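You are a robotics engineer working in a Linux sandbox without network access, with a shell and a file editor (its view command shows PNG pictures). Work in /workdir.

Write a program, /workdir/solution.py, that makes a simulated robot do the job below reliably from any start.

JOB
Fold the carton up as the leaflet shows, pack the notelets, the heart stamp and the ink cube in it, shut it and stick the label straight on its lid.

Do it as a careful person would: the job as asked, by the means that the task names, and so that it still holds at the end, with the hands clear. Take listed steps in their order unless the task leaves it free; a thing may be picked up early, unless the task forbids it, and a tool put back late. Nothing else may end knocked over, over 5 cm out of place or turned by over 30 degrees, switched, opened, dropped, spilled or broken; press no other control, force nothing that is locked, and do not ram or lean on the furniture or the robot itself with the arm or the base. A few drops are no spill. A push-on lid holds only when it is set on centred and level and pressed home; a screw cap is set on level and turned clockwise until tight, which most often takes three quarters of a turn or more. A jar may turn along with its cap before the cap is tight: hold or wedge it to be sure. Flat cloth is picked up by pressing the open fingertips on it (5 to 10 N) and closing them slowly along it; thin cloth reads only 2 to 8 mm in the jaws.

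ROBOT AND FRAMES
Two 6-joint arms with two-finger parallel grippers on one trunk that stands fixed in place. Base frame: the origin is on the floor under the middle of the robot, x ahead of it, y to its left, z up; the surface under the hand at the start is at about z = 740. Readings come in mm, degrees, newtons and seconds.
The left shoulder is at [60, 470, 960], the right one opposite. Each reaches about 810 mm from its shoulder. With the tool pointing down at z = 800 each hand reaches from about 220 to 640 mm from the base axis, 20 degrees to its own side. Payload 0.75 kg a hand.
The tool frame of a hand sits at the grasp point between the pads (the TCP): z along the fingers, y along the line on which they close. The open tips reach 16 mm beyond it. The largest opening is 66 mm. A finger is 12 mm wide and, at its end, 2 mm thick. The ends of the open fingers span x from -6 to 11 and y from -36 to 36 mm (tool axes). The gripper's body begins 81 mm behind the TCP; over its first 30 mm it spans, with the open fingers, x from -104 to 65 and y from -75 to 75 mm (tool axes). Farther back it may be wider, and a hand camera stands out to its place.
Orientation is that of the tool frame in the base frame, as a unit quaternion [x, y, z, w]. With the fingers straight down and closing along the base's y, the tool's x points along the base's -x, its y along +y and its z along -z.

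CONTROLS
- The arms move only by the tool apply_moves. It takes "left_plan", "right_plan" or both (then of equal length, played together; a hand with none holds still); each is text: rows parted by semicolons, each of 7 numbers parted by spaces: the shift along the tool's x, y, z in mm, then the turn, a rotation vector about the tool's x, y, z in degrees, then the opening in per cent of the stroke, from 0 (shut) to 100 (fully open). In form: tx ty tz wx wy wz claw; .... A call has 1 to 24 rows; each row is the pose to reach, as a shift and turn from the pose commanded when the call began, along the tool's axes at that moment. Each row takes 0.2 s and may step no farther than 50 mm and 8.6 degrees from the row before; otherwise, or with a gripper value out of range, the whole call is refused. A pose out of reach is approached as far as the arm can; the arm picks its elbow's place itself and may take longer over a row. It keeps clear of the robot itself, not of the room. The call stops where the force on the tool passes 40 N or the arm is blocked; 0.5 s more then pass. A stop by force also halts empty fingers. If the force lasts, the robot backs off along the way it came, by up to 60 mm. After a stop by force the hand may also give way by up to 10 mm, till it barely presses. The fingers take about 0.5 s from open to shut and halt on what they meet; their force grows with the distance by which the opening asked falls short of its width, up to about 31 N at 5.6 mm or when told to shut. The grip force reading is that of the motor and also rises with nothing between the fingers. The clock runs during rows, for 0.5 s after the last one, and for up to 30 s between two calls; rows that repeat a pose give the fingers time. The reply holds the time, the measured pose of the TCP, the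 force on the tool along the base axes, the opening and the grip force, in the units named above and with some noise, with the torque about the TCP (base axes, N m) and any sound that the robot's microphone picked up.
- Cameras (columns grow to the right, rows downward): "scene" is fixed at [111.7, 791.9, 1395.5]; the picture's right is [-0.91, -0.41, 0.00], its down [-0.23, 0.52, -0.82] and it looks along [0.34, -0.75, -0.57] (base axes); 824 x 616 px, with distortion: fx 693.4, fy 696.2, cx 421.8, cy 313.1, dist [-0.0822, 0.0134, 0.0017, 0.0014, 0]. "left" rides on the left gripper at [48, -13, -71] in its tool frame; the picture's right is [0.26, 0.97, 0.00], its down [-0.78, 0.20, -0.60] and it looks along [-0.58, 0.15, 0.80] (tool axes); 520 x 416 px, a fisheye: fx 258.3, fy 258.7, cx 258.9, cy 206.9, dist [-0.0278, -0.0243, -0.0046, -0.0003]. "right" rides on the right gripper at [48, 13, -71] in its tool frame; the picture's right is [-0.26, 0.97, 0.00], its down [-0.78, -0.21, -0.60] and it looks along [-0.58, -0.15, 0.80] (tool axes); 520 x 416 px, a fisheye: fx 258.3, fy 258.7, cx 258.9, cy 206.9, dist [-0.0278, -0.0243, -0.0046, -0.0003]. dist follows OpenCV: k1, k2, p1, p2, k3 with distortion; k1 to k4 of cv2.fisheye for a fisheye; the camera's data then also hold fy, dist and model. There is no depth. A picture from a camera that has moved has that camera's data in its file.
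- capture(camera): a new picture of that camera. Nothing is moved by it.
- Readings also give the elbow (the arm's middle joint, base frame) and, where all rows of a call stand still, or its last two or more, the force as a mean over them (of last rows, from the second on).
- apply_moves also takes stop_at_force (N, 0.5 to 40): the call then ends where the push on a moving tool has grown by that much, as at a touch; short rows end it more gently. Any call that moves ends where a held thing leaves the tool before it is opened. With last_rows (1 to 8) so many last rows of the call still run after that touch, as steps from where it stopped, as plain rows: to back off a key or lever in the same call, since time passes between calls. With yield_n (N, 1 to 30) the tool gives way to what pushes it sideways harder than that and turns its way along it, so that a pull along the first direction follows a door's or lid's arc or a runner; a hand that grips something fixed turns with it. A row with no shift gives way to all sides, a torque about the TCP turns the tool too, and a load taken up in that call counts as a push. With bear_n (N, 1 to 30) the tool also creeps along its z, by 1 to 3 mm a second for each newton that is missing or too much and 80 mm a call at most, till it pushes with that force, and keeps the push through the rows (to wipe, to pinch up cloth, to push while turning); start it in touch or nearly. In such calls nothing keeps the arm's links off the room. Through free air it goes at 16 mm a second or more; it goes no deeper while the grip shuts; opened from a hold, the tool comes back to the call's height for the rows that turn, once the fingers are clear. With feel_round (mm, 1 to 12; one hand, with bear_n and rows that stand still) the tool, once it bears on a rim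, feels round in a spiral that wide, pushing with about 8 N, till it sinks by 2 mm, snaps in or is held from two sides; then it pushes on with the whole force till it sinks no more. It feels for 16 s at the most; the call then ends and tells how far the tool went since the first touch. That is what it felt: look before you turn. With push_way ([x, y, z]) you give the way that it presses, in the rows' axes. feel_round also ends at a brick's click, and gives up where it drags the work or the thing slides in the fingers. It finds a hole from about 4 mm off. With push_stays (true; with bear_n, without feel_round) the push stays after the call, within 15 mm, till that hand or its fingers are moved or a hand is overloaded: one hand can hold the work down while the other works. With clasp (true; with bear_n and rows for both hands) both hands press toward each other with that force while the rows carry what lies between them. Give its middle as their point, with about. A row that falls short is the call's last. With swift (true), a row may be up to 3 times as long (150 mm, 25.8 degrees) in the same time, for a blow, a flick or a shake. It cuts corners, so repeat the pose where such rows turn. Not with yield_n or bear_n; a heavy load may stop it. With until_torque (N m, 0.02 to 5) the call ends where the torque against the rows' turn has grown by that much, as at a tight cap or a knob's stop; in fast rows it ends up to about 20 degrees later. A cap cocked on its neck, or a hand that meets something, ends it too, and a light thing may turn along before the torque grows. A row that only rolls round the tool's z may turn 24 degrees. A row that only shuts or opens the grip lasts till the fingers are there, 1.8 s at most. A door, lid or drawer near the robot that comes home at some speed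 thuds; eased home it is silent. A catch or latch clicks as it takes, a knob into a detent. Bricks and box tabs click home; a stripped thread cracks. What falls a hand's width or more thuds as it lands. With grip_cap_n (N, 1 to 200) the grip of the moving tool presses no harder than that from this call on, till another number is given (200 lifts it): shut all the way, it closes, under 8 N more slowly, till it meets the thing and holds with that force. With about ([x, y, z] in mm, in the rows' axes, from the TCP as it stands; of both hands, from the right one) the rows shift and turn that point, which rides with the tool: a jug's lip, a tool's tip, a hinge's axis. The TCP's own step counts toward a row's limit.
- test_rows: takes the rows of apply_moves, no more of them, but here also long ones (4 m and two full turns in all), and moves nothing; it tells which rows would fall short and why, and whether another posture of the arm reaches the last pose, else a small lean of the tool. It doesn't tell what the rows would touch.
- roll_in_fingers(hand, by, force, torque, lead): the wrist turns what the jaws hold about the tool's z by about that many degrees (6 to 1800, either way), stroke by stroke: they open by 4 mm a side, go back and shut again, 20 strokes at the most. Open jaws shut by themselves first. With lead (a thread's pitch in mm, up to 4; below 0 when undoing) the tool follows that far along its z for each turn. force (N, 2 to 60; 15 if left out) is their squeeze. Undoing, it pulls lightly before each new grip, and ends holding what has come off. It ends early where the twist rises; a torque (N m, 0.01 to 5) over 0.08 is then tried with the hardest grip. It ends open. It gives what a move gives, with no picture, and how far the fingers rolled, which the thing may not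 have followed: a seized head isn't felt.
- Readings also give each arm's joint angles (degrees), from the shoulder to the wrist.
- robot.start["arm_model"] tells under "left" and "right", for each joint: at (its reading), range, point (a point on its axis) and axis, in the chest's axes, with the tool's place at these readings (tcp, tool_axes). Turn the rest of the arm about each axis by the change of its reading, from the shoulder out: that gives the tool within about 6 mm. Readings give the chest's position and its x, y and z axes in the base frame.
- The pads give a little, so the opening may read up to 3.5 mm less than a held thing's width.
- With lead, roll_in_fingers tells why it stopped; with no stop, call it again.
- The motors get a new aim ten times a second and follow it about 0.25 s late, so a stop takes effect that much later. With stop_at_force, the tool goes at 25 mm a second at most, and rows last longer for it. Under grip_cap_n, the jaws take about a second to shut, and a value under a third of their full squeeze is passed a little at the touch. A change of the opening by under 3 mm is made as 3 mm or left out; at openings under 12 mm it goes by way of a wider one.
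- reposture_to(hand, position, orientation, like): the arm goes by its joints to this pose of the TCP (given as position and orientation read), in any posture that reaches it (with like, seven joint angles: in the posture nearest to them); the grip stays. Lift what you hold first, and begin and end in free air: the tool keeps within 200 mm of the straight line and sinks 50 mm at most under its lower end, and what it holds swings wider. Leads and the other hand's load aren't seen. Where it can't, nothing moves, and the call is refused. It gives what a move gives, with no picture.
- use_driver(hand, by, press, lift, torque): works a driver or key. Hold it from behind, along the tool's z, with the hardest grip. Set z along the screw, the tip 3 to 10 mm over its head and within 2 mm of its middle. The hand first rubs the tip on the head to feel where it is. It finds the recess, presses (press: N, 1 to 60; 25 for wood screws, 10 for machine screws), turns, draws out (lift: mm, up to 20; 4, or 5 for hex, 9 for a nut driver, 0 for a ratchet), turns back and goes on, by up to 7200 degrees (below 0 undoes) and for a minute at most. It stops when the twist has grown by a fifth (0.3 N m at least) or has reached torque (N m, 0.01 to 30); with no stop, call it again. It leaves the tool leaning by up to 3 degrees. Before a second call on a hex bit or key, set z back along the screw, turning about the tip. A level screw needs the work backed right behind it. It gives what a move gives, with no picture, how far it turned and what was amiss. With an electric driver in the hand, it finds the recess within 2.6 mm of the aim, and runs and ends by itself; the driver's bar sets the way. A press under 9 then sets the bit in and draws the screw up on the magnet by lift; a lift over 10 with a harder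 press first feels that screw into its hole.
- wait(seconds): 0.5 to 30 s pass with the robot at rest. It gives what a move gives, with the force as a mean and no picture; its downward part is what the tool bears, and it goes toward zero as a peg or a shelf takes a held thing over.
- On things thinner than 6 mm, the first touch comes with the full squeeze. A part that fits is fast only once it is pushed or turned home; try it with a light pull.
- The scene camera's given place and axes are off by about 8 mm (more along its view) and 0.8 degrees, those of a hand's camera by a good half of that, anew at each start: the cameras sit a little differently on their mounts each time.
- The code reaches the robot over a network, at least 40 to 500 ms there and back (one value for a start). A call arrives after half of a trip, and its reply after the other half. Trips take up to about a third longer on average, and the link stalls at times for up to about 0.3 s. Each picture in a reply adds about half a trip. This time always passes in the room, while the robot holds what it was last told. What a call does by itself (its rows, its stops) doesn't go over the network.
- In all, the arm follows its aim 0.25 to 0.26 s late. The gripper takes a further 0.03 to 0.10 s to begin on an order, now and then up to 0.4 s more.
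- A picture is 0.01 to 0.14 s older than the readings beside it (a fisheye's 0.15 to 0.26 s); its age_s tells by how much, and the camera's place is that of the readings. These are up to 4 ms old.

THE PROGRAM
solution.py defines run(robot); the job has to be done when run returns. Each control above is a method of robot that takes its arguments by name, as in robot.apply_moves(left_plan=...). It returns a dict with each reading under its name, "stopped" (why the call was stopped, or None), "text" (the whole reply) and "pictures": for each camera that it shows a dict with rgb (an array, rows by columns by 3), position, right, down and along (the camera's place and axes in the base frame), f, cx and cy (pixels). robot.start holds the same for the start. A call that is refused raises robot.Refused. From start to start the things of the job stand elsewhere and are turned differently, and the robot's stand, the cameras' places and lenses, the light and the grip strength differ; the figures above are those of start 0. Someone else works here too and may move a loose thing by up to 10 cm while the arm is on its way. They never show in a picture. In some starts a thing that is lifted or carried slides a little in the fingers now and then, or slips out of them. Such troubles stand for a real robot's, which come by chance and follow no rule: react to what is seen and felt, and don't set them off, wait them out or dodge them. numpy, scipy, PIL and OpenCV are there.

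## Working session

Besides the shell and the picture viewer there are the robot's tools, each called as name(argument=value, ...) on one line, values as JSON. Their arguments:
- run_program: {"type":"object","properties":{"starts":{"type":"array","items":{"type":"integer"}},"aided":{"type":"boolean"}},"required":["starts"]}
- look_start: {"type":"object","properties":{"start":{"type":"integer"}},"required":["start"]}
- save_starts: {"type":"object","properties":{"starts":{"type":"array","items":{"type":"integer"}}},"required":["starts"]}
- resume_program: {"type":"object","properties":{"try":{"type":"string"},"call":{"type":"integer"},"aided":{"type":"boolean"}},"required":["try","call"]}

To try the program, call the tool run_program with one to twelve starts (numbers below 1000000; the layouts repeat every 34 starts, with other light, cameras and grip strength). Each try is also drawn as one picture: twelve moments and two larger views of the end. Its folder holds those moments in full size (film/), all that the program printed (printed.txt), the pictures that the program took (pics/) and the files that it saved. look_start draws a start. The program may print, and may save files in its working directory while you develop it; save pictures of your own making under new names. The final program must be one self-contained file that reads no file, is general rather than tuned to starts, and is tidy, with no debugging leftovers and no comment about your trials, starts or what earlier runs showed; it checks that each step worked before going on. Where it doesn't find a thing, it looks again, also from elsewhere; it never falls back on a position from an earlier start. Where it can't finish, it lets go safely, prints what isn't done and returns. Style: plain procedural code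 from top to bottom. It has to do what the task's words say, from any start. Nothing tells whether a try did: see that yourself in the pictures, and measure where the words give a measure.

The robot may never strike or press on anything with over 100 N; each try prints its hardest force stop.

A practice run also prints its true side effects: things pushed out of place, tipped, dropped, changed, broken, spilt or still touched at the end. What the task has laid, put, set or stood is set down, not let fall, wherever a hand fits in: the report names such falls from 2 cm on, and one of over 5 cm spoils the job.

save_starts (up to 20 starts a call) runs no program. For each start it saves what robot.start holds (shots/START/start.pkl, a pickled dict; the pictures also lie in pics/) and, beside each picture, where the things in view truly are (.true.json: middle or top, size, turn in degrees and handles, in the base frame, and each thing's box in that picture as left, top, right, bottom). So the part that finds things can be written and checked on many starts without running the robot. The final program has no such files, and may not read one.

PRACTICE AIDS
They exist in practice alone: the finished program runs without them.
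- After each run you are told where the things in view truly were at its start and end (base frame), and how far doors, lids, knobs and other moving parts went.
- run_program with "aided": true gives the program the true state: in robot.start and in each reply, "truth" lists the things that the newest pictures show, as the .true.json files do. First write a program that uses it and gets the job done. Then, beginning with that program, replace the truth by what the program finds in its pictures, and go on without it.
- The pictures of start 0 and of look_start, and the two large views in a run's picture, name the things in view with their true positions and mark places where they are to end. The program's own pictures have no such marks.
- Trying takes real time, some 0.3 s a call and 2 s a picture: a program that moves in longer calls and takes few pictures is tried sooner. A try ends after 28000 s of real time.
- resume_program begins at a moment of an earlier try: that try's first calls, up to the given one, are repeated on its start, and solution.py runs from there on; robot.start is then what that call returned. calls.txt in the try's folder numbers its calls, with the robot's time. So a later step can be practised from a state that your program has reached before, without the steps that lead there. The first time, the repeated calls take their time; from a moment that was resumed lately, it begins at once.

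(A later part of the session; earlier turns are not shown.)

```bash
cd /workdir/f; ./b "HIGH=140;TROUBLES[1]=99;QUIET=True"; ./allmock 2>&1 | awk '{printf "%s; ", $0}'; ./b "HIGH=140;TROUBLES[1]=99;QUIET=True;RESUME=('079_start168',11)"
```

```text
0 drags 7  1176 calls 684 ; 1 drags 6  1178 calls 674 ; 2 drags 9  1233 calls 713 ; 3 drags 10  1285 calls 739 ; 4 drags 8  1248 calls 714 ; 5 drags 13  1336 calls 769 ; 6 drags 6  1166 calls 670 ; 7 drags 7  1180 calls 680 ; 8 drags 11  1285 calls 744 ; 9 drags 10  1283 calls 736 ; 10 drags 10  1309 calls 735 ; 11 drags 7  1199 calls 687 ; 12 drags 9  1253 calls 714 ; 13 drags 9  1219 calls 708 ; 14 drags 10  1266 calls 723 ; 15 drags 13  1387 calls 806 #1:20; 16 drags 9  1233 calls 713 ; 17 drags 10  1302 calls 750 #1:6; 18 drags 8  1242 calls 719 ; 19 drags 15  1395 calls 815 #1:7; 20 drags 15  1433 calls 833 ; 21 drags 6  1161 calls 657 ; 22 drags 11  1346 calls 760 #1:6 #6:6; 23 drags 7  1197 calls 685 ; 24 drags 6  1181 calls 671 ; 25 drags 6  1168 calls 669 ; 26 drags 5  1153 calls 647 ; 27 drags 9  1251 calls 715 ; 28 drags 7  1178 calls 677 ; 29 drags 6  1168 calls 664 ; 30 drags 9  1221 calls 710 ; 31 drags 12  1343 calls 779 ; 32 drags 7  1190 calls 684 ; 33 drags 10  1303 calls 750 #1:6; 
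```

resume_program(try="079_start168", call=380, aided=true)

```text
start 168: the program ran to its end; ended at 672 s after 8 calls; force stops 0; side effects: stationery box is still touched; stationery box left side is still touched; stationery box left inner is still touched; picture: runs/080_start168/film.png
truly, at the start (base frame, mm): carton middle [341.0, 63.0, 741.0], turned -100.0 degrees; notelets middle [334.0, -409.0, 755.0], turned -51.0 degrees; carton inside top [345.0, 63.0, 742.0], turned -100.0 degrees; heart stamp middle [414.0, -365.0, 757.0], turned -62.0 degrees; ink cube middle [470.0, -307.0, 755.0], turned -49.0 degrees; label middle [363.0, 347.0, 815.0], turned -97.0 degrees; gift box parts board middle [404.0, -360.0, 743.0], turned -55.0 degrees; carton back wall middle [411.0, 51.0, 741.0], turned to -0.0 degrees (shut 90.0, open 0.0); carton front wall middle [272.0, 76.0, 741.0], turned to 0.0 degrees (shut 90.0, open 0.0); carton left outer wall middle [359.0, 163.0, 741.0], turned to -0.0 degrees (shut 90.0, open 0.0); carton right outer wall middle [323.0, -36.0, 741.0], turned to -0.0 degrees (shut 90.0, open 0.0); carton left back ear middle [426.0, 143.0, 741.0], turned to 0.0 degrees (shut 90.0, open 0.0); carton left front ear middle [289.0, 167.0, 741.0], turned to -0.0 degrees (shut 90.0, open 0.0); carton right back ear middle [393.0, -40.0, 741.0], turned to 0.0 degrees (shut 90.0, open 0.0); carton right front ear middle [256.0, -16.0, 741.0], turned to -0.0 degrees (shut 90.0, open 0.0); carton left wall top middle [364.0, 190.0, 741.0], turned to -0.0 degrees (shut 90.0, open 0.0)
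truly, at the end (base frame, mm): carton middle [401.0, -5.0, 741.0], turned -89.0 degrees; notelets middle [334.0, -409.0, 755.0], turned -51.0 degrees; carton inside top [405.0, -5.0, 742.0], turned -89.0 degrees; ink cube middle [470.0, -307.0, 755.0], turned -49.0 degrees; label middle [363.0, 347.0, 815.0], turned -97.0 degrees; carton left wall top middle [400.0, 70.0, 791.0], turned to 91.8 degrees (shut 90.0, open 0.0); carton left inner wall middle [401.0, 56.0, 770.0], turned to 60.8 degrees (shut 90.0, open 0.0); carton left outer wall middle [400.0, 72.0, 766.0], turned to 88.7 degrees (shut 90.0, open 0.0); carton left back ear middle [430.0, 69.0, 766.0], turned to 89.2 degrees (shut 90.0, open 0.0); carton left front ear middle [371.0, 69.0, 766.0], turned to 89.2 degrees (shut 90.0, open 0.0); carton front wall middle [353.0, -5.0, 765.0], turned to 83.7 degrees (shut 90.0, open 0.0); carton right front ear middle [373.0, -81.0, 766.0], turned to 81.8 degrees (shut 90.0, open 0.0); carton back wall middle [450.0, -4.0, 766.0], turned to 83.2 degrees (shut 90.0, open 0.0); carton right back ear middle [432.0, -79.0, 766.0], turned to 85.6 degrees (shut 90.0, open 0.0); carton right outer wall middle [403.0, -99.0, 758.0], turned to 43.7 degrees (shut 90.0, open 0.0); carton left lid wing middle [480.0, 82.0, 827.0], turned to 13.2 degrees (shut 90.0, open 0.0)
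truly, parts that move: carton back wall turns from 90 (shut) to 0 (open) degrees: -0 at the start, -0 to 95.2 on the way, 83.2 at the end; carton front wall turns from 90 (shut) to 0 (open) degrees: 0 at the start, -0.9 to 156.3 on the way, 83.7 at the end; carton left outer wall turns from 90 (shut) to 0 (open) degrees: -0 at the start, -10.2 to 90.5 on the way, 88.7 at the end; carton right outer wall turns from 90 (shut) to 0 (open) degrees: -0 at the start, -11.9 to 90.5 on the way, 43.7 at the end; carton left back ear turns from 90 (shut) to 0 (open) degrees: 0 at the start, -39.9 to 146.4 on the way, 89.2 at the end; carton left front ear turns from 90 (shut) to 0 (open) degrees: -0 at the start, -38 to 143.6 on the way, 89.2 at the end; carton right back ear turns from 90 (shut) to 0 (open) degrees: 0 at the start, -41.8 to 148.6 on the way, 85.6 at the end; carton right front ear turns from 90 (shut) to 0 (open) degrees: -0 at the start, -38.6 to 140.5 on the way, 81.8 at the end
end call 388 t 672
```

run_program(starts=[173,174,175,177,178,179,184,185,188,189,190,192])

```text
start 173: the program ran to its end; ended at 1431 s after 801 calls; force stops 0; side effects: none; picture: runs/081_start173/film.png
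truly, at the start (base frame, mm): carton middle [303.0, -58.0, 741.0], turned -113.0 degrees; notelets middle [409.0, -346.0, 755.0], turned -75.0 degrees; carton inside top [307.0, -59.0, 742.0], turned -113.0 degrees; heart stamp middle [499.0, -338.0, 757.0], turned -86.0 degrees; ink cube middle [575.0, -308.0, 755.0], turned -73.0 degrees; label middle [349.0, 261.0, 815.0], turned -70.0 degrees; carton left wall top middle [353.0, 60.0, 741.0], turned to -0.0 degrees (shut 90.0, open 0.0); carton left outer wall middle [343.0, 35.0, 741.0], turned to -0.0 degrees (shut 90.0, open 0.0); carton left inner wall middle [364.0, 85.0, 741.0], turned to -0.0 degrees (shut 90.0, open 0.0); carton left back ear middle [403.0, 1.0, 741.0], turned to 0.0 degrees (shut 90.0, open 0.0); carton left front ear middle [276.0, 55.0, 741.0], turned to -0.0 degrees (shut 90.0, open 0.0); carton back wall middle [368.0, -85.0, 741.0], turned to -0.0 degrees (shut 90.0, open 0.0); carton front wall middle [238.0, -30.0, 741.0], turned to 0.0 degrees (shut 90.0, open 0.0); carton left lid wing middle [467.0, -34.0, 741.0], turned to 0.0 degrees (shut 90.0, open 0.0); gift box parts board middle [493.0, -329.0, 743.0], turned -79.0 degrees; carton lid middle [433.0, -113.0, 741.0], turned to -0.0 degrees (shut 90.0, open 0.0)
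truly, at the end (base frame, mm): carton inside top [381.0, 8.0, 742.0], turned -71.0 degrees; label middle [386.0, -12.0, 790.0], turned -70.0 degrees; label feeder middle [394.0, 277.0, 777.0], turned -70.0 degrees; gift box parts board middle [492.0, -330.0, 743.0], turned -79.0 degrees; carton left wall top middle [353.0, 77.0, 791.0], turned to 90.9 degrees (shut 90.0, open 0.0); carton left outer wall middle [352.0, 79.0, 766.0], turned to 89.5 degrees (shut 90.0, open 0.0); carton left lid wing middle [355.0, 71.0, 771.0], turned to 88.8 degrees (shut 90.0, open 0.0); carton right wall top middle [400.0, -63.0, 791.0], turned to 90.9 degrees (shut 90.0, open 0.0); carton left inner wall middle [354.0, 74.0, 767.0], turned to 88.2 degrees (shut 90.0, open 0.0); carton right outer wall middle [401.0, -65.0, 766.0], turned to 89.5 degrees (shut 90.0, open 0.0); carton right lid wing middle [398.0, -57.0, 771.0], turned to 88.8 degrees (shut 90.0, open 0.0); carton right inner wall middle [399.0, -60.0, 767.0], turned to 88.3 degrees (shut 90.0, open 0.0); carton lid middle [377.0, 7.0, 789.0], turned to 91.5 degrees (shut 90.0, open 0.0); carton back wall middle [420.0, 22.0, 766.0], turned to 91.2 degrees (shut 90.0, open 0.0); carton front wall middle [333.0, -8.0, 766.0], turned to 89.3 degrees (shut 90.0, open 0.0); carton tuck flap middle [335.0, -7.0, 765.0], turned to 88.0 degrees (shut 90.0, open 0.0)
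truly, parts that move: carton left wall top turns from 90 (shut) to 0 (open) degrees: -0 at the start, -2.4 to 93.1 on the way, 90.9 at the end; carton left outer wall turns from 90 (shut) to 0 (open) degrees: -0 at the start, -11.8 to 90.5 on the way, 89.5 at the end; carton left inner wall turns from 90 (shut) to 0 (open) degrees: -0 at the start, -0 to 108.8 on the way, 88.2 at the end; carton left back ear turns from 90 (shut) to 0 (open) degrees: 0 at the start, -71.3 to 148.3 on the way, 89.4 at the end; carton left front ear turns from 90 (shut) to 0 (open) degrees: -0 at the start, -32.6 to 140 on the way, 89.4 at the end; carton back wall turns from 90 (shut) to 0 (open) degrees: -0 at the start, -0.3 to 98.3 on the way, 91.2 at the end; carton front wall turns from 90 (shut) to 0 (open) degrees: 0 at the start, -1.6 to 154.9 on the way, 89.3 at the end; carton left lid wing turns from 90 (shut) to 0 (open) degrees: 0 at the start, -1.6 to 145.8 on the way, 88.8 at the end
end call 801 t 1431

start 174: the program ran to its end; ended at 1245 s after 705 calls; force stops 0; side effects: none; picture: runs/081_start174/film.png
truly, at the start (base frame, mm): carton middle [390.0, 46.0, 741.0], turned -122.0 degrees; notelets middle [422.0, -428.0, 755.0], turned -66.0 degrees; carton inside top [394.0, 44.0, 742.0], turned -122.0 degrees; heart stamp middle [510.0, -407.0, 757.0], turned -77.0 degrees; ink cube middle [581.0, -366.0, 755.0], turned -64.0 degrees; label middle [399.0, 310.0, 815.0], turned -108.0 degrees; carton front wall middle [331.0, 84.0, 741.0], turned to 0.0 degrees (shut 90.0, open 0.0); carton left front ear middle [382.0, 162.0, 741.0], turned to -0.0 degrees (shut 90.0, open 0.0); carton right front ear middle [282.0, 5.0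, 741.0], turned to -0.0 degrees (shut 90.0, open 0.0); carton left outer wall middle [445.0, 131.0, 741.0], turned to -0.0 degrees (shut 90.0, open 0.0); carton right outer wall middle [336.0, -39.0, 741.0], turned to -0.0 degrees (shut 90.0, open 0.0); carton back wall middle [450.0, 8.0, 741.0], turned to -0.0 degrees (shut 90.0, open 0.0); carton left wall top middle [459.0, 155.0, 741.0], turned to -0.0 degrees (shut 90.0, open 0.0); carton right wall top middle [322.0, -62.0, 741.0], turned to -0.0 degrees (shut 90.0, open 0.0); carton left back ear middle [499.0, 88.0, 741.0], turned to 0.0 degrees (shut 90.0, open 0.0); carton left inner wall middle [473.0, 177.0, 741.0], turned to -0.0 degrees (shut 90.0, open 0.0)
truly, at the end (base frame, mm): carton inside top [403.0, 66.0, 742.0], turned -67.0 degrees; label middle [406.0, 49.0, 790.0], turned -67.0 degrees; label feeder middle [445.0, 295.0, 777.0], turned -108.0 degrees; carton left wall top middle [371.0, 133.0, 791.0], turned to 89.1 degrees (shut 90.0, open 0.0); carton left outer wall middle [370.0, 135.0, 766.0], turned to 89.4 degrees (shut 90.0, open 0.0); carton left lid wing middle [373.0, 127.0, 771.0], turned to 88.8 degrees (shut 90.0, open 0.0); carton left inner wall middle [372.0, 130.0, 767.0], turned to 90.1 degrees (shut 90.0, open 0.0); gift box parts board middle [502.0, -399.0, 743.0], turned -70.0 degrees; carton lid middle [399.0, 65.0, 789.0], turned to 91.5 degrees (shut 90.0, open 0.0); carton back wall middle [441.0, 82.0, 766.0], turned to 91.2 degrees (shut 90.0, open 0.0); carton tuck flap middle [358.0, 48.0, 765.0], turned to 88.0 degrees (shut 90.0, open 0.0); carton front wall middle [356.0, 47.0, 766.0], turned to 89.3 degrees (shut 90.0, open 0.0); carton right wall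 top middle [428.0, -3.0, 791.0], turned to 87.9 degrees (shut 90.0, open 0.0); carton right lid wing middle [425.0, 2.0, 771.0], turned to 88.8 degrees (shut 90.0, open 0.0); carton right outer wall middle [428.0, -5.0, 766.0], turned to 89.4 degrees (shut 90.0, open 0.0); carton right inner wall middle [426.0, -1.0, 767.0], turned to 91.2 degrees (shut 90.0, open 0.0)
truly, parts that move: carton front wall turns from 90 (shut) to 0 (open) degrees: 0 at the start, -1.3 to 155 on the way, 89.3 at the end; carton left front ear turns from 90 (shut) to 0 (open) degrees: -0 at the start, -32.7 to 140.6 on the way, 89.4 at the end; carton right front ear turns from 90 (shut) to 0 (open) degrees: -0 at the start, -33.6 to 139.8 on the way, 89.4 at the end; carton left outer wall turns from 90 (shut) to 0 (open) degrees: -0 at the start, -14.9 to 90.5 on the way, 89.4 at the end; carton right outer wall turns from 90 (shut) to 0 (open) degrees: -0 at the start, -14.6 to 90.5 on the way, 89.4 at the end; carton back wall turns from 90 (shut) to 0 (open) degrees: -0 at the start, -0 to 100.1 on the way, 91.2 at the end; carton left wall top turns from 90 (shut) to 0 (open) degrees: -0 at the start, -2.5 to 92.3 on the way, 89.1 at the end; carton right wall top turns from 90 (shut) to 0 (open) degrees: -0 at the start, -1.9 to 103.4 on the way, 87.9 at the end
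end call 705 t 1245

start 175: the program ran to its end; ended at 1713 s after 909 calls; force stops 0; side effects: none; picture: runs/081_start175/film.png
truly, at the start (base frame, mm): carton middle [313.0, -90.0, 741.0], turned -58.0 degrees; notelets middle [290.0, -366.0, 755.0], turned -97.0 degrees; carton inside top [317.0, -88.0, 742.0], turned -58.0 degrees; heart stamp middle [376.0, -393.0, 757.0], turned -108.0 degrees; ink cube middle [458.0, -393.0, 755.0], turned -95.0 degrees; label middle [315.0, 208.0, 815.0], turned -99.0 degrees; carton left outer wall middle [260.0, -4.0, 741.0], turned to -0.0 degrees (shut 90.0, open 0.0); carton left wall top middle [246.0, 19.0, 741.0], turned to -0.0 degrees (shut 90.0, open 0.0); carton left back ear middle [323.0, 25.0, 741.0], turned to 0.0 degrees (shut 90.0, open 0.0); carton left inner wall middle [232.0, 42.0, 741.0], turned to -0.0 degrees (shut 90.0, open 0.0); carton left front ear middle [206.0, -47.0, 741.0], turned to -0.0 degrees (shut 90.0, open 0.0); carton back wall middle [374.0, -53.0, 741.0], turned to -0.0 degrees (shut 90.0, open 0.0); carton front wall middle [253.0, -127.0, 741.0], turned to 0.0 degrees (shut 90.0, open 0.0); carton left lid wing middle [389.0, 58.0, 741.0], turned to 0.0 degrees (shut 90.0, open 0.0); carton lid middle [433.0, -16.0, 741.0], turned to -0.0 degrees (shut 90.0, open 0.0); carton right outer wall middle [367.0, -176.0, 741.0], turned to -0.0 degrees (shut 90.0, open 0.0)
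truly, at the end (base frame, mm): carton inside top [389.0, 15.0, 742.0], turned -107.0 degrees; label middle [382.0, -1.0, 790.0], turned -107.0 degrees; label feeder middle [362.0, 201.0, 777.0], turned -99.0 degrees; gift box parts board middle [373.0, -382.0, 743.0], turned -101.0 degrees; carton left wall top middle [407.0, 86.0, 791.0], turned to 89.1 degrees (shut 90.0, open 0.0); carton right wall top middle [363.0, -55.0, 791.0], turned to 87.8 degrees (shut 90.0, open 0.0); carton left outer wall middle [408.0, 89.0, 766.0], turned to 89.4 degrees (shut 90.0, open 0.0); carton left lid wing middle [405.0, 81.0, 771.0], turned to 88.8 degrees (shut 90.0, open 0.0); carton left inner wall middle [406.0, 84.0, 767.0], turned to 90.0 degrees (shut 90.0, open 0.0); carton right outer wall middle [363.0, -57.0, 766.0], turned to 89.4 degrees (shut 90.0, open 0.0); carton right lid wing middle [365.0, -49.0, 771.0], turned to 88.8 degrees (shut 90.0, open 0.0); carton right inner wall middle [364.0, -52.0, 767.0], turned to 91.3 degrees (shut 90.0, open 0.0); carton lid middle [385.0, 16.0, 789.0], turned to 91.4 degrees (shut 90.0, open 0.0); carton front wall middle [341.0, 30.0, 766.0], turned to 89.3 degrees (shut 90.0, open 0.0); carton back wall middle [429.0, 2.0, 766.0], turned to 91.2 degrees (shut 90.0, open 0.0)
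truly, parts that move: carton left outer wall turns from 90 (shut) to 0 (open) degrees: -0 at the start, -15.6 to 90 on the way, 89.4 at the end; carton left wall top turns from 90 (shut) to 0 (open) degrees: -0 at the start, -0.8 to 101.6 on the way, 89.1 at the end; carton left back ear turns from 90 (shut) to 0 (open) degrees: 0 at the start, -75.7 to 149.1 on the way, 89.4 at the end; carton left inner wall turns from 90 (shut) to 0 (open) degrees: -0 at the start, -0 to 107.6 on the way, 90 at the end; carton left front ear turns from 90 (shut) to 0 (open) degrees: -0 at the start, -50 to 144.7 on the way, 89.4 at the end; carton back wall turns from 90 (shut) to 0 (open) degrees: -0 at the start, -0 to 97.5 on the way, 91.2 at the end; carton front wall turns from 90 (shut) to 0 (open) degrees: 0 at the start, -1.8 to 159.6 on the way, 89.3 at the end; carton left lid wing turns from 90 (shut) to 0 (open) degrees: 0 at the start, 0 to 146.5 on the way, 88.8 at the end
end call 909 t 1713

start 177: the program ran to its end; ended at 1324 s after 718 calls; force stops 0; side effects: none; picture: runs/081_start177/film.png
truly, at the start (base frame, mm): carton middle [284.0, 89.0, 741.0], turned -101.0 degrees; notelets middle [341.0, -352.0, 755.0], turned -62.0 degrees; carton inside top [288.0, 88.0, 742.0], turned -101.0 degrees; heart stamp middle [428.0, -325.0, 757.0], turned -73.0 degrees; ink cube middle [495.0, -279.0, 755.0], turned -60.0 degrees; label middle [342.0, 361.0, 815.0], turned -101.0 degrees; gift box parts board middle [419.0, -318.0, 743.0], turned -66.0 degrees; carton right outer wall middle [265.0, -10.0, 741.0], turned to -0.0 degrees (shut 90.0, open 0.0); carton back wall middle [354.0, 75.0, 741.0], turned to -0.0 degrees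 (shut 90.0, open 0.0); carton front wall middle [215.0, 103.0, 741.0], turned to 0.0 degrees (shut 90.0, open 0.0); carton right back ear middle [334.0, -15.0, 741.0], turned to 0.0 degrees (shut 90.0, open 0.0); carton right front ear middle [198.0, 11.0, 741.0], turned to -0.0 degrees (shut 90.0, open 0.0); carton right wall top middle [260.0, -37.0, 741.0], turned to -0.0 degrees (shut 90.0, open 0.0); carton right inner wall middle [254.0, -63.0, 741.0], turned to -0.0 degrees (shut 90.0, open 0.0); carton left outer wall middle [304.0, 188.0, 741.0], turned to -0.0 degrees (shut 90.0, open 0.0); carton left back ear middle [370.0, 167.0, 741.0], turned to 0.0 degrees (shut 90.0, open 0.0)
truly, at the end (base frame, mm): carton inside top [347.0, 88.0, 742.0], turned -71.0 degrees; label middle [353.0, 66.0, 790.0], turned -70.0 degrees; label feeder middle [389.0, 352.0, 777.0], turned -101.0 degrees; carton left wall top middle [319.0, 156.0, 791.0], turned to 91.0 degrees (shut 90.0, open 0.0); gift box parts board middle [419.0, -318.0, 743.0], turned -66.0 degrees; carton left lid wing middle [321.0, 151.0, 771.0], turned to 88.8 degrees (shut 90.0, open 0.0); carton left outer wall middle [318.0, 158.0, 766.0], turned to 89.5 degrees (shut 90.0, open 0.0); carton left inner wall middle [320.0, 154.0, 767.0], turned to 88.2 degrees (shut 90.0, open 0.0); carton lid middle [343.0, 87.0, 789.0], turned to 91.4 degrees (shut 90.0, open 0.0); carton back wall middle [386.0, 101.0, 766.0], turned to 91.2 degrees (shut 90.0, open 0.0); carton tuck flap middle [301.0, 72.0, 765.0], turned to 88.0 degrees (shut 90.0, open 0.0); carton front wall middle [300.0, 71.0, 766.0], turned to 89.3 degrees (shut 90.0, open 0.0); carton right wall top middle [367.0, 17.0, 791.0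], turned to 88.3 degrees (shut 90.0, open 0.0); carton right lid wing middle [365.0, 22.0, 771.0], turned to 88.8 degrees (shut 90.0, open 0.0); carton right inner wall middle [366.0, 20.0, 767.0], turned to 90.9 degrees (shut 90.0, open 0.0); carton right outer wall middle [368.0, 15.0, 766.0], turned to 89.4 degrees (shut 90.0, open 0.0)
truly, parts that move: carton right outer wall turns from 90 (shut) to 0 (open) degrees: -0 at the start, -14.1 to 90.5 on the way, 89.4 at the end; carton back wall turns from 90 (shut) to 0 (open) degrees: -0 at the start, -0.1 to 93.3 on the way, 91.2 at the end; carton front wall turns from 90 (shut) to 0 (open) degrees: 0 at the start, -1.3 to 152.2 on the way, 89.3 at the end; carton right back ear turns from 90 (shut) to 0 (open) degrees: 0 at the start, -56.5 to 147.8 on the way, 89.4 at the end; carton right front ear turns from 90 (shut) to 0 (open) degrees: -0 at the start, -26.2 to 148.4 on the way, 89.4 at the end; carton right wall top turns from 90 (shut) to 0 (open) degrees: -0 at the start, -3.5 to 103.5 on the way, 88.3 at the end; carton right inner wall turns from 90 (shut) to 0 (open) degrees: -0 at the start, -0 to 108.5 on the way, 90.9 at the end; carton left outer wall turns from 90 (shut) to 0 (open) degrees: -0 at the start, -13.7 to 91.6 on the way, 89.5 at the end
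end call 718 t 1324

start 178: the program ran to its end; ended at 1596 s after 831 calls; force stops 0; side effects: none; picture: runs/081_start178/film.png
truly, at the start (base frame, mm): carton middle [312.0, -17.0, 741.0], turned -61.0 degrees; notelets middle [337.0, -389.0, 755.0], turned -8.0 degrees; carton inside top [316.0, -15.0, 742.0], turned -61.0 degrees; heart stamp middle [365.0, -303.0, 758.0], turned -19.0 degrees; ink cube middle [367.0, -222.0, 757.0], turned -6.0 degrees; label middle [384.0, 374.0, 815.0], turned -121.0 degrees; gift box parts board middle [354.0, -306.0, 744.0], turned -12.0 degrees; carton left back ear middle [327.0, 98.0, 741.0], turned to 0.0 degrees (shut 90.0, open 0.0); carton back wall middle [374.0, 18.0, 741.0], turned to -0.1 degrees (shut 90.0, open 0.0); carton left lid wing middle [394.0, 127.0, 741.0], turned to -0.0 degrees (shut 90.0, open 0.0); carton left outer wall middle [263.0, 71.0, 741.0], turned to 0.0 degrees (shut 90.0, open 0.0); carton lid middle [435.0, 52.0, 741.0], turned to -0.0 degrees (shut 90.0, open 0.0); carton left wall top middle [249.0, 95.0, 741.0], turned to -0.0 degrees (shut 90.0, open 0.0); carton left inner wall middle [236.0, 118.0, 741.0], turned to -0.0 degrees (shut 90.0, open 0.0); carton tuck flap middle [493.0, 85.0, 741.0], turned to 0.0 degrees (shut 90.0, open 0.0); carton left front ear middle [206.0, 30.0, 741.0], turned to -0.0 degrees (shut 90.0, open 0.0)
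truly, at the end (base frame, mm): carton inside top [339.0, 159.0, 742.0], turned -69.0 degrees; label middle [344.0, 140.0, 790.0], turned -68.0 degrees; carton left wall top middle [308.0, 226.0, 791.0], turned to 89.1 degrees (shut 90.0, open 0.0); label feeder middle [425.0, 349.0, 777.0], turned -121.0 degrees; carton left lid wing middle [310.0, 221.0, 771.0], turned to 88.8 degrees (shut 90.0, open 0.0); carton left outer wall middle [307.0, 229.0, 766.0], turned to 89.4 degrees (shut 90.0, open 0.0); carton lid middle [335.0, 158.0, 789.0], turned to 91.4 degrees (shut 90.0, open 0.0); gift box parts board middle [355.0, -305.0, 743.0], turned -12.0 degrees; carton back wall middle [377.0, 174.0, 766.0], turned to 91.2 degrees (shut 90.0, open 0.0); carton front wall middle [292.0, 141.0, 766.0], turned to 89.3 degrees (shut 90.0, open 0.0); carton right wall top middle [362.0, 89.0, 791.0], turned to 88.9 degrees (shut 90.0, open 0.0); carton right lid wing middle [360.0, 94.0, 771.0], turned to 88.8 degrees (shut 90.0, open 0.0); carton right inner wall middle [361.0, 92.0, 767.0], turned to 90.3 degrees (shut 90.0, open 0.0); carton right outer wall middle [363.0, 87.0, 766.0], turned to 89.4 degrees (shut 90.0, open 0.0)
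truly, parts that move: carton left back ear turns from 90 (shut) to 0 (open) degrees: 0 at the start, -75.1 to 148.2 on the way, 89.4 at the end; carton back wall turns from 90 (shut) to 0 (open) degrees: -0.1 at the start, -0.3 to 98.7 on the way, 91.2 at the end; carton left lid wing turns from 90 (shut) to 0 (open) degrees: -0 at the start, -16.1 to 145.3 on the way, 88.8 at the end; carton left outer wall turns from 90 (shut) to 0 (open) degrees: 0 at the start, -9.8 to 90.1 on the way, 89.4 at the end; carton lid turns from 90 (shut) to 0 (open) degrees: -0 at the start, -75.3 to 91.5 on the way, 91.4 at the end; carton left wall top turns from 90 (shut) to 0 (open) degrees: -0 at the start, -1.7 to 97.9 on the way, 89.1 at the end; carton left inner wall turns from 90 (shut) to 0 (open) degrees: -0 at the start, -0 to 108.5 on the way, 90.1 at the end; carton tuck flap turns from 90 (shut) to 0 (open) degrees: 0 at the start, -7.7 to 134.8 on the way, 88 at the end
end call 831 t 1596

start 179: the program ran to its end; ended at 1544 s after 753 calls; force stops 0; side effects: none; picture: runs/081_start179/film.png
truly, at the start (base frame, mm): carton middle [418.0, -133.0, 741.0], turned -114.0 degrees; notelets middle [434.0, -346.0, 757.0], turned 179.0 degrees; carton inside top [422.0, -134.0, 742.0], turned -114.0 degrees; heart stamp middle [416.0, -435.0, 758.0], turned 168.0 degrees; ink cube middle [424.0, -516.0, 756.0], turned -179.0 degrees; label middle [411.0, 299.0, 815.0], turned -76.0 degrees; carton right inner wall middle [355.0, -274.0, 741.0], turned to -0.0 degrees (shut 90.0, open 0.0); gift box parts board middle [427.0, -431.0, 744.0], turned 175.0 degrees; carton right wall top middle [366.0, -249.0, 741.0], turned to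 -0.0 degrees (shut 90.0, open 0.0); carton right outer wall middle [377.0, -225.0, 741.0], turned to -0.1 degrees (shut 90.0, open 0.0); carton left front ear middle [394.0, -19.0, 741.0], turned to -0.0 degrees (shut 90.0, open 0.0); carton right front ear middle [317.0, -189.0, 741.0], turned to -0.0 degrees (shut 90.0, open 0.0); carton front wall middle [354.0, -104.0, 741.0], turned to -0.0 degrees (shut 90.0, open 0.0); carton right back ear middle [443.0, -246.0, 741.0], turned to -0.0 degrees (shut 90.0, open 0.0); carton left outer wall middle [460.0, -40.0, 741.0], turned to 0.0 degrees (shut 90.0, open 0.0); carton left wall top middle [471.0, -16.0, 741.0], turned to 0.0 degrees (shut 90.0, open 0.0)
truly, at the end (base frame, mm): carton inside top [388.0, 19.0, 742.0], turned -66.0 degrees; label middle [393.0, 1.0, 790.0], turned -66.0 degrees; label feeder middle [458.0, 311.0, 777.0], turned -76.0 degrees; gift box parts board middle [442.0, -423.0, 743.0], turned 169.0 degrees; carton left wall top middle [354.0, 85.0, 791.0], turned to 84.7 degrees (shut 90.0, open 0.0); carton left outer wall middle [353.0, 87.0, 766.0], turned to 89.5 degrees (shut 90.0, open 0.0); carton left lid wing middle [356.0, 79.0, 771.0], turned to 88.8 degrees (shut 90.0, open 0.0); carton left inner wall middle [355.0, 82.0, 767.0], turned to 94.5 degrees (shut 90.0, open 0.0); carton right wall top middle [414.0, -50.0, 791.0], turned to 87.6 degrees (shut 90.0, open 0.0); carton right outer wall middle [415.0, -52.0, 766.0], turned to 89.5 degrees (shut 90.0, open 0.0); carton right lid wing middle [412.0, -44.0, 771.0], turned to 88.8 degrees (shut 90.0, open 0.0); carton lid middle [384.0, 18.0, 789.0], turned to 91.4 degrees (shut 90.0, open 0.0); carton right inner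 wall middle [413.0, -47.0, 767.0], turned to 91.6 degrees (shut 90.0, open 0.0); carton back wall middle [426.0, 36.0, 766.0], turned to 91.2 degrees (shut 90.0, open 0.0); carton tuck flap middle [344.0, 0.0, 765.0], turned to 88.0 degrees (shut 90.0, open 0.0); carton front wall middle [342.0, -1.0, 766.0], turned to 89.3 degrees (shut 90.0, open 0.0)
truly, parts that move: carton right inner wall turns from 90 (shut) to 0 (open) degrees: -0 at the start, -0 to 105.8 on the way, 91.6 at the end; carton right wall top turns from 90 (shut) to 0 (open) degrees: -0 at the start, -2.7 to 102.6 on the way, 87.6 at the end; carton right outer wall turns from 90 (shut) to 0 (open) degrees: -0.1 at the start, -12.1 to 90.6 on the way, 89.5 at the end; carton left front ear turns from 90 (shut) to 0 (open) degrees: -0 at the start, -50.3 to 139.3 on the way, 89.4 at the end; carton right front ear turns from 90 (shut) to 0 (open) degrees: -0 at the start, -50.7 to 144.6 on the way, 89.4 at the end; carton front wall turns from 90 (shut) to 0 (open) degrees: -0 at the start, -1.2 to 159.9 on the way, 89.3 at the end; carton right back ear turns from 90 (shut) to 0 (open) degrees: -0 at the start, -37.1 to 147.6 on the way, 89.4 at the end; carton left outer wall turns from 90 (shut) to 0 (open) degrees: 0 at the start, -9.5 to 90.5 on the way, 89.5 at the end
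end call 753 t 1544

start 184: the program ran to its end; ended at 1940 s after 1126 calls; force stops 0; side effects: none; picture: runs/081_start184/film.png
truly, at the start (base frame, mm): carton middle [353.0, -37.0, 741.0], turned -92.0 degrees; notelets middle [484.0, -408.0, 755.0], turned 128.0 degrees; carton inside top [357.0, -37.0, 742.0], turned -92.0 degrees; heart stamp middle [404.0, -450.0, 757.0], turned 117.0 degrees; ink cube middle [346.0, -507.0, 755.0], turned 130.0 degrees; label middle [391.0, 210.0, 815.0], turned -79.0 degrees; carton left outer wall middle [357.0, 64.0, 741.0], turned to -0.0 degrees (shut 90.0, open 0.0); carton front wall middle [283.0, -34.0, 741.0], turned to 0.0 degrees (shut 90.0, open 0.0); carton back wall middle [424.0, -40.0, 741.0], turned to -0.0 degrees (shut 90.0, open 0.0); carton left front ear middle [288.0, 59.0, 741.0], turned to -0.0 degrees (shut 90.0, open 0.0); carton left wall top middle [359.0, 91.0, 741.0], turned to -0.0 degrees (shut 90.0, open 0.0); carton left back ear middle [426.0, 53.0, 741.0], turned to 0.0 degrees (shut 90.0, open 0.0); carton left inner wall middle [360.0, 118.0, 741.0], turned to -0.0 degrees (shut 90.0, open 0.0); carton right outer wall middle [349.0, -138.0, 741.0], turned to -0.0 degrees (shut 90.0, open 0.0); carton right front ear middle [280.0, -127.0, 741.0], turned to -0.0 degrees (shut 90.0, open 0.0); gift box parts board middle [414.0, -455.0, 743.0], turned 124.0 degrees
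truly, at the end (base frame, mm): carton middle [421.0, -50.0, 741.0], turned -82.0 degrees; notelets middle [484.0, -408.0, 755.0], turned 128.0 degrees; carton inside top [425.0, -50.0, 742.0], turned -82.0 degrees; heart stamp middle [404.0, -450.0, 757.0], turned 117.0 degrees; ink cube middle [346.0, -507.0, 755.0], turned 130.0 degrees; label middle [391.0, 211.0, 815.0], turned -79.0 degrees; carton right inner wall middle [439.0, -177.0, 799.0], turned to 14.1 degrees (shut 90.0, open 0.0); label feeder middle [438.0, 220.0, 777.0], turned -79.0 degrees; carton right wall top middle [437.0, -163.0, 777.0], turned to -0.5 degrees (shut 90.0, open 0.0); carton right lid wing middle [504.0, -125.0, 830.0], turned to -0.4 degrees (shut 90.0, open 0.0); carton right front ear middle [405.0, -128.0, 764.0], turned to 85.5 degrees (shut 90.0, open 0.0); gift box parts board middle [414.0, -455.0, 743.0], turned 124.0 degrees; carton right outer wall middle [434.0, -143.0, 758.0], turned to 43.8 degrees (shut 90.0, open 0.0); carton right back ear middle [458.0, -121.0, 764.0], turned to 85.3 degrees (shut 90.0, open 0.0); carton tuck flap middle [526.0, -35.0, 885.0], turned to -0.2 degrees (shut 90.0, open 0.0); carton left lid wing middle [472.0, 42.0, 834.0], turned to 27.3 degrees (shut 90.0, open 0.0)
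truly, parts that move: carton left outer wall turns from 90 (shut) to 0 (open) degrees: -0 at the start, -12.5 to 90.5 on the way, 89.5 at the end; carton front wall turns from 90 (shut) to 0 (open) degrees: 0 at the start, -1.3 to 156.3 on the way, 89.4 at the end; carton back wall turns from 90 (shut) to 0 (open) degrees: -0 at the start, -0 to 99.7 on the way, 89.2 at the end; carton left front ear turns from 90 (shut) to 0 (open) degrees: -0 at the start, -37.8 to 141.3 on the way, 89.4 at the end; carton left wall top turns from 90 (shut) to 0 (open) degrees: -0 at the start, -2 to 99.9 on the way, 94.8 at the end; carton left back ear turns from 90 (shut) to 0 (open) degrees: 0 at the start, -73.1 to 148.1 on the way, 89.4 at the end; carton left inner wall turns from 90 (shut) to 0 (open) degrees: -0 at the start, -0 to 107.2 on the way, 84.4 at the end; carton right outer wall turns from 90 (shut) to 0 (open) degrees: -0 at the start, -12.3 to 90.5 on the way, 43.8 at the end
Trouble: the left inner wall does not click home
Trouble: the left inner wall does not click home
Trouble: the left inner wall does not click home
Trouble: the left inner wall does not click home
Trouble: the left inner wall does not click home
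Not done: rolling in the left side; rolling in the right side; folding the right wing; folding the left wing; 
end call 1126 t 1940

start 185: the program ran to its end; ended at 1427 s after 810 calls; force stops 0; side effects: none; picture: runs/081_start185/film.png
truly, at the start (base frame, mm): carton middle [310.0, 68.0, 741.0], turned -104.0 degrees; notelets middle [317.0, -225.0, 755.0], turned -92.0 degrees; carton inside top [314.0, 67.0, 742.0], turned -104.0 degrees; heart stamp middle [405.0, -245.0, 757.0], turned -103.0 degrees; ink cube middle [486.0, -238.0, 755.0], turned -90.0 degrees; label middle [378.0, 290.0, 815.0], turned -54.0 degrees; carton back wall middle [379.0, 50.0, 741.0], turned to -0.0 degrees (shut 90.0, open 0.0); carton left back ear middle [400.0, 141.0, 741.0], turned to 0.0 degrees (shut 90.0, open 0.0); carton left outer wall middle [335.0, 166.0, 741.0], turned to -0.0 degrees (shut 90.0, open 0.0); carton front wall middle [242.0, 85.0, 741.0], turned to 0.0 degrees (shut 90.0, open 0.0); carton left wall top middle [342.0, 192.0, 741.0], turned to -0.0 degrees (shut 90.0, open 0.0); carton lid middle [447.0, 33.0, 741.0], turned to -0.0 degrees (shut 90.0, open 0.0); carton left front ear middle [266.0, 175.0, 741.0], turned to -0.0 degrees (shut 90.0, open 0.0); carton right back ear middle [354.0, -39.0, 741.0], turned to 0.0 degrees (shut 90.0, open 0.0); carton right outer wall middle [285.0, -30.0, 741.0], turned to -0.0 degrees (shut 90.0, open 0.0); carton left lid wing middle [469.0, 115.0, 741.0], turned to 0.0 degrees (shut 90.0, open 0.0)
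truly, at the end (base frame, mm): carton inside top [387.0, 7.0, 742.0], turned -64.0 degrees; label middle [390.0, -9.0, 790.0], turned -64.0 degrees; label feeder middle [417.0, 319.0, 777.0], turned -54.0 degrees; gift box parts board middle [401.0, -234.0, 743.0], turned -96.0 degrees; carton left wall top middle [352.0, 71.0, 791.0], turned to 89.3 degrees (shut 90.0, open 0.0); carton right wall top middle [415.0, -62.0, 791.0], turned to 89.7 degrees (shut 90.0, open 0.0); carton left outer wall middle [351.0, 73.0, 766.0], turned to 89.4 degrees (shut 90.0, open 0.0); carton left lid wing middle [354.0, 66.0, 771.0], turned to 88.8 degrees (shut 90.0, open 0.0); carton left inner wall middle [353.0, 69.0, 767.0], turned to 89.9 degrees (shut 90.0, open 0.0); carton right outer wall middle [416.0, -64.0, 766.0], turned to 89.4 degrees (shut 90.0, open 0.0); carton right lid wing middle [413.0, -56.0, 771.0], turned to 88.8 degrees (shut 90.0, open 0.0); carton right inner wall middle [414.0, -59.0, 767.0], turned to 89.5 degrees (shut 90.0, open 0.0); carton lid middle [384.0, 5.0, 789.0], turned to 91.4 degrees (shut 90.0, open 0.0); carton back wall middle [425.0, 24.0, 766.0], turned to 91.2 degrees (shut 90.0, open 0.0); carton front wall middle [342.0, -15.0, 766.0], turned to 89.3 degrees (shut 90.0, open 0.0); carton tuck flap middle [344.0, -14.0, 765.0], turned to 88.0 degrees (shut 90.0, open 0.0)
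truly, parts that move: carton back wall turns from 90 (shut) to 0 (open) degrees: -0 at the start, -0 to 97 on the way, 91.2 at the end; carton left back ear turns from 90 (shut) to 0 (open) degrees: 0 at the start, -70.7 to 148.3 on the way, 89.4 at the end; carton left outer wall turns from 90 (shut) to 0 (open) degrees: -0 at the start, -11.8 to 90.4 on the way, 89.4 at the end; carton front wall turns from 90 (shut) to 0 (open) degrees: 0 at the start, -0.9 to 157.6 on the way, 89.3 at the end; carton left wall top turns from 90 (shut) to 0 (open) degrees: -0 at the start, -1.4 to 91.3 on the way, 89.3 at the end; carton lid turns from 90 (shut) to 0 (open) degrees: -0 at the start, -73.4 to 91.5 on the way, 91.4 at the end; carton left front ear turns from 90 (shut) to 0 (open) degrees: -0 at the start, -40.6 to 140.2 on the way, 89.4 at the end; carton right back ear turns from 90 (shut) to 0 (open) degrees: 0 at the start, -70.7 to 148.1 on the way, 89.4 at the end
end call 810 t 1427

start 188: the program ran to its end; ended at 734 s after 366 calls; force stops 0; side effects: none; picture: runs/081_start188/film.png
truly, at the start (base frame, mm): carton middle [399.0, 33.0, 741.0], turned -63.0 degrees; notelets middle [564.0, -333.0, 755.0], turned 11.0 degrees; carton inside top [402.0, 35.0, 742.0], turned -63.0 degrees; heart stamp middle [562.0, -243.0, 758.0], turned 0.0 degrees; ink cube middle [537.0, -166.0, 757.0], turned 13.0 degrees; label middle [427.0, 368.0, 815.0], turned -75.0 degrees; carton right front ear middle [379.0, -81.0, 741.0], turned to -0.0 degrees (shut 90.0, open 0.0); carton right inner wall middle [469.0, -105.0, 741.0], turned to -0.1 degrees (shut 90.0, open 0.0); carton right wall top middle [457.0, -81.0, 741.0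], turned to -0.1 degrees (shut 90.0, open 0.0); carton right outer wall middle [445.0, -57.0, 741.0], turned to 0.1 degrees (shut 90.0, open 0.0); carton left outer wall middle [353.0, 123.0, 741.0], turned to -0.0 degrees (shut 90.0, open 0.0); carton left wall top middle [340.0, 147.0, 741.0], turned to 0.0 degrees (shut 90.0, open 0.0); carton left front ear middle [295.0, 84.0, 741.0], turned to -0.0 degrees (shut 90.0, open 0.0); carton left inner wall middle [328.0, 171.0, 741.0], turned to 0.0 degrees (shut 90.0, open 0.0); carton front wall middle [336.0, 1.0, 741.0], turned to 0.0 degrees (shut 90.0, open 0.0); carton left back ear middle [418.0, 147.0, 741.0], turned to -0.0 degrees (shut 90.0, open 0.0)
truly, at the end (base frame, mm): carton middle [362.0, 15.0, 741.0], turned -88.0 degrees; notelets middle [564.0, -333.0, 755.0], turned 12.0 degrees; carton inside top [366.0, 15.0, 742.0], turned -88.0 degrees; heart stamp middle [562.0, -242.0, 757.0], turned 1.0 degrees; ink cube middle [537.0, -165.0, 755.0], turned 14.0 degrees; label middle [427.0, 368.0, 815.0], turned -75.0 degrees; carton left front ear middle [329.0, 89.0, 767.0], turned to 83.0 degrees (shut 90.0, open 0.0); carton left back ear middle [387.0, 91.0, 766.0], turned to 85.8 degrees (shut 90.0, open 0.0); carton front wall middle [312.0, 13.0, 765.0], turned to 82.5 degrees (shut 90.0, open 0.0); carton back wall middle [410.0, 17.0, 766.0], turned to 85.0 degrees (shut 90.0, open 0.0); carton left outer wall middle [357.0, 116.0, 741.0], turned to 0.1 degrees (shut 90.0, open 0.0); carton right lid wing middle [439.0, -66.0, 831.0], turned to 28.5 degrees (shut 90.0, open 0.0); carton left wall top middle [356.0, 143.0, 741.0], turned to -0.4 degrees (shut 90.0, open 0.0); carton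 lid middle [441.0, 18.0, 825.0], turned to -35.8 degrees (shut 90.0, open 0.0); carton right inner wall middle [367.0, -114.0, 799.0], turned to 15.8 degrees (shut 90.0, open 0.0); carton left lid wing middle [433.0, 102.0, 830.0], turned to 22.4 degrees (shut 90.0, open 0.0)
truly, parts that move: carton right front ear turns from 90 (shut) to 0 (open) degrees: -0 at the start, -39.6 to 144.5 on the way, 84.1 at the end; carton right inner wall turns from 90 (shut) to 0 (open) degrees: -0.1 at the start, -0.2 to 32.6 on the way, 15.8 at the end; carton right wall top turns from 90 (shut) to 0 (open) degrees: -0.1 at the start, -0.9 to 12.4 on the way, 2.4 at the end; carton right outer wall turns from 90 (shut) to 0 (open) degrees: 0.1 at the start, -10 to 89.9 on the way, 80.3 at the end; carton left outer wall turns from 90 (shut) to 0 (open) degrees: -0 at the start, -13.4 to 2.6 on the way, 0.1 at the end; carton left wall top turns from 90 (shut) to 0 (open) degrees: 0 at the start, -0.7 to 3.9 on the way, -0.4 at the end; carton left front ear turns from 90 (shut) to 0 (open) degrees: -0 at the start, -40.4 to 141.7 on the way, 83 at the end; carton left inner wall turns from 90 (shut) to 0 (open) degrees: 0 at the start, 0 to 6.2 on the way, 0.6 at the end
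Trouble: a pose was out of reach
Trouble: a pose was out of reach
Trouble: a pose was out of reach
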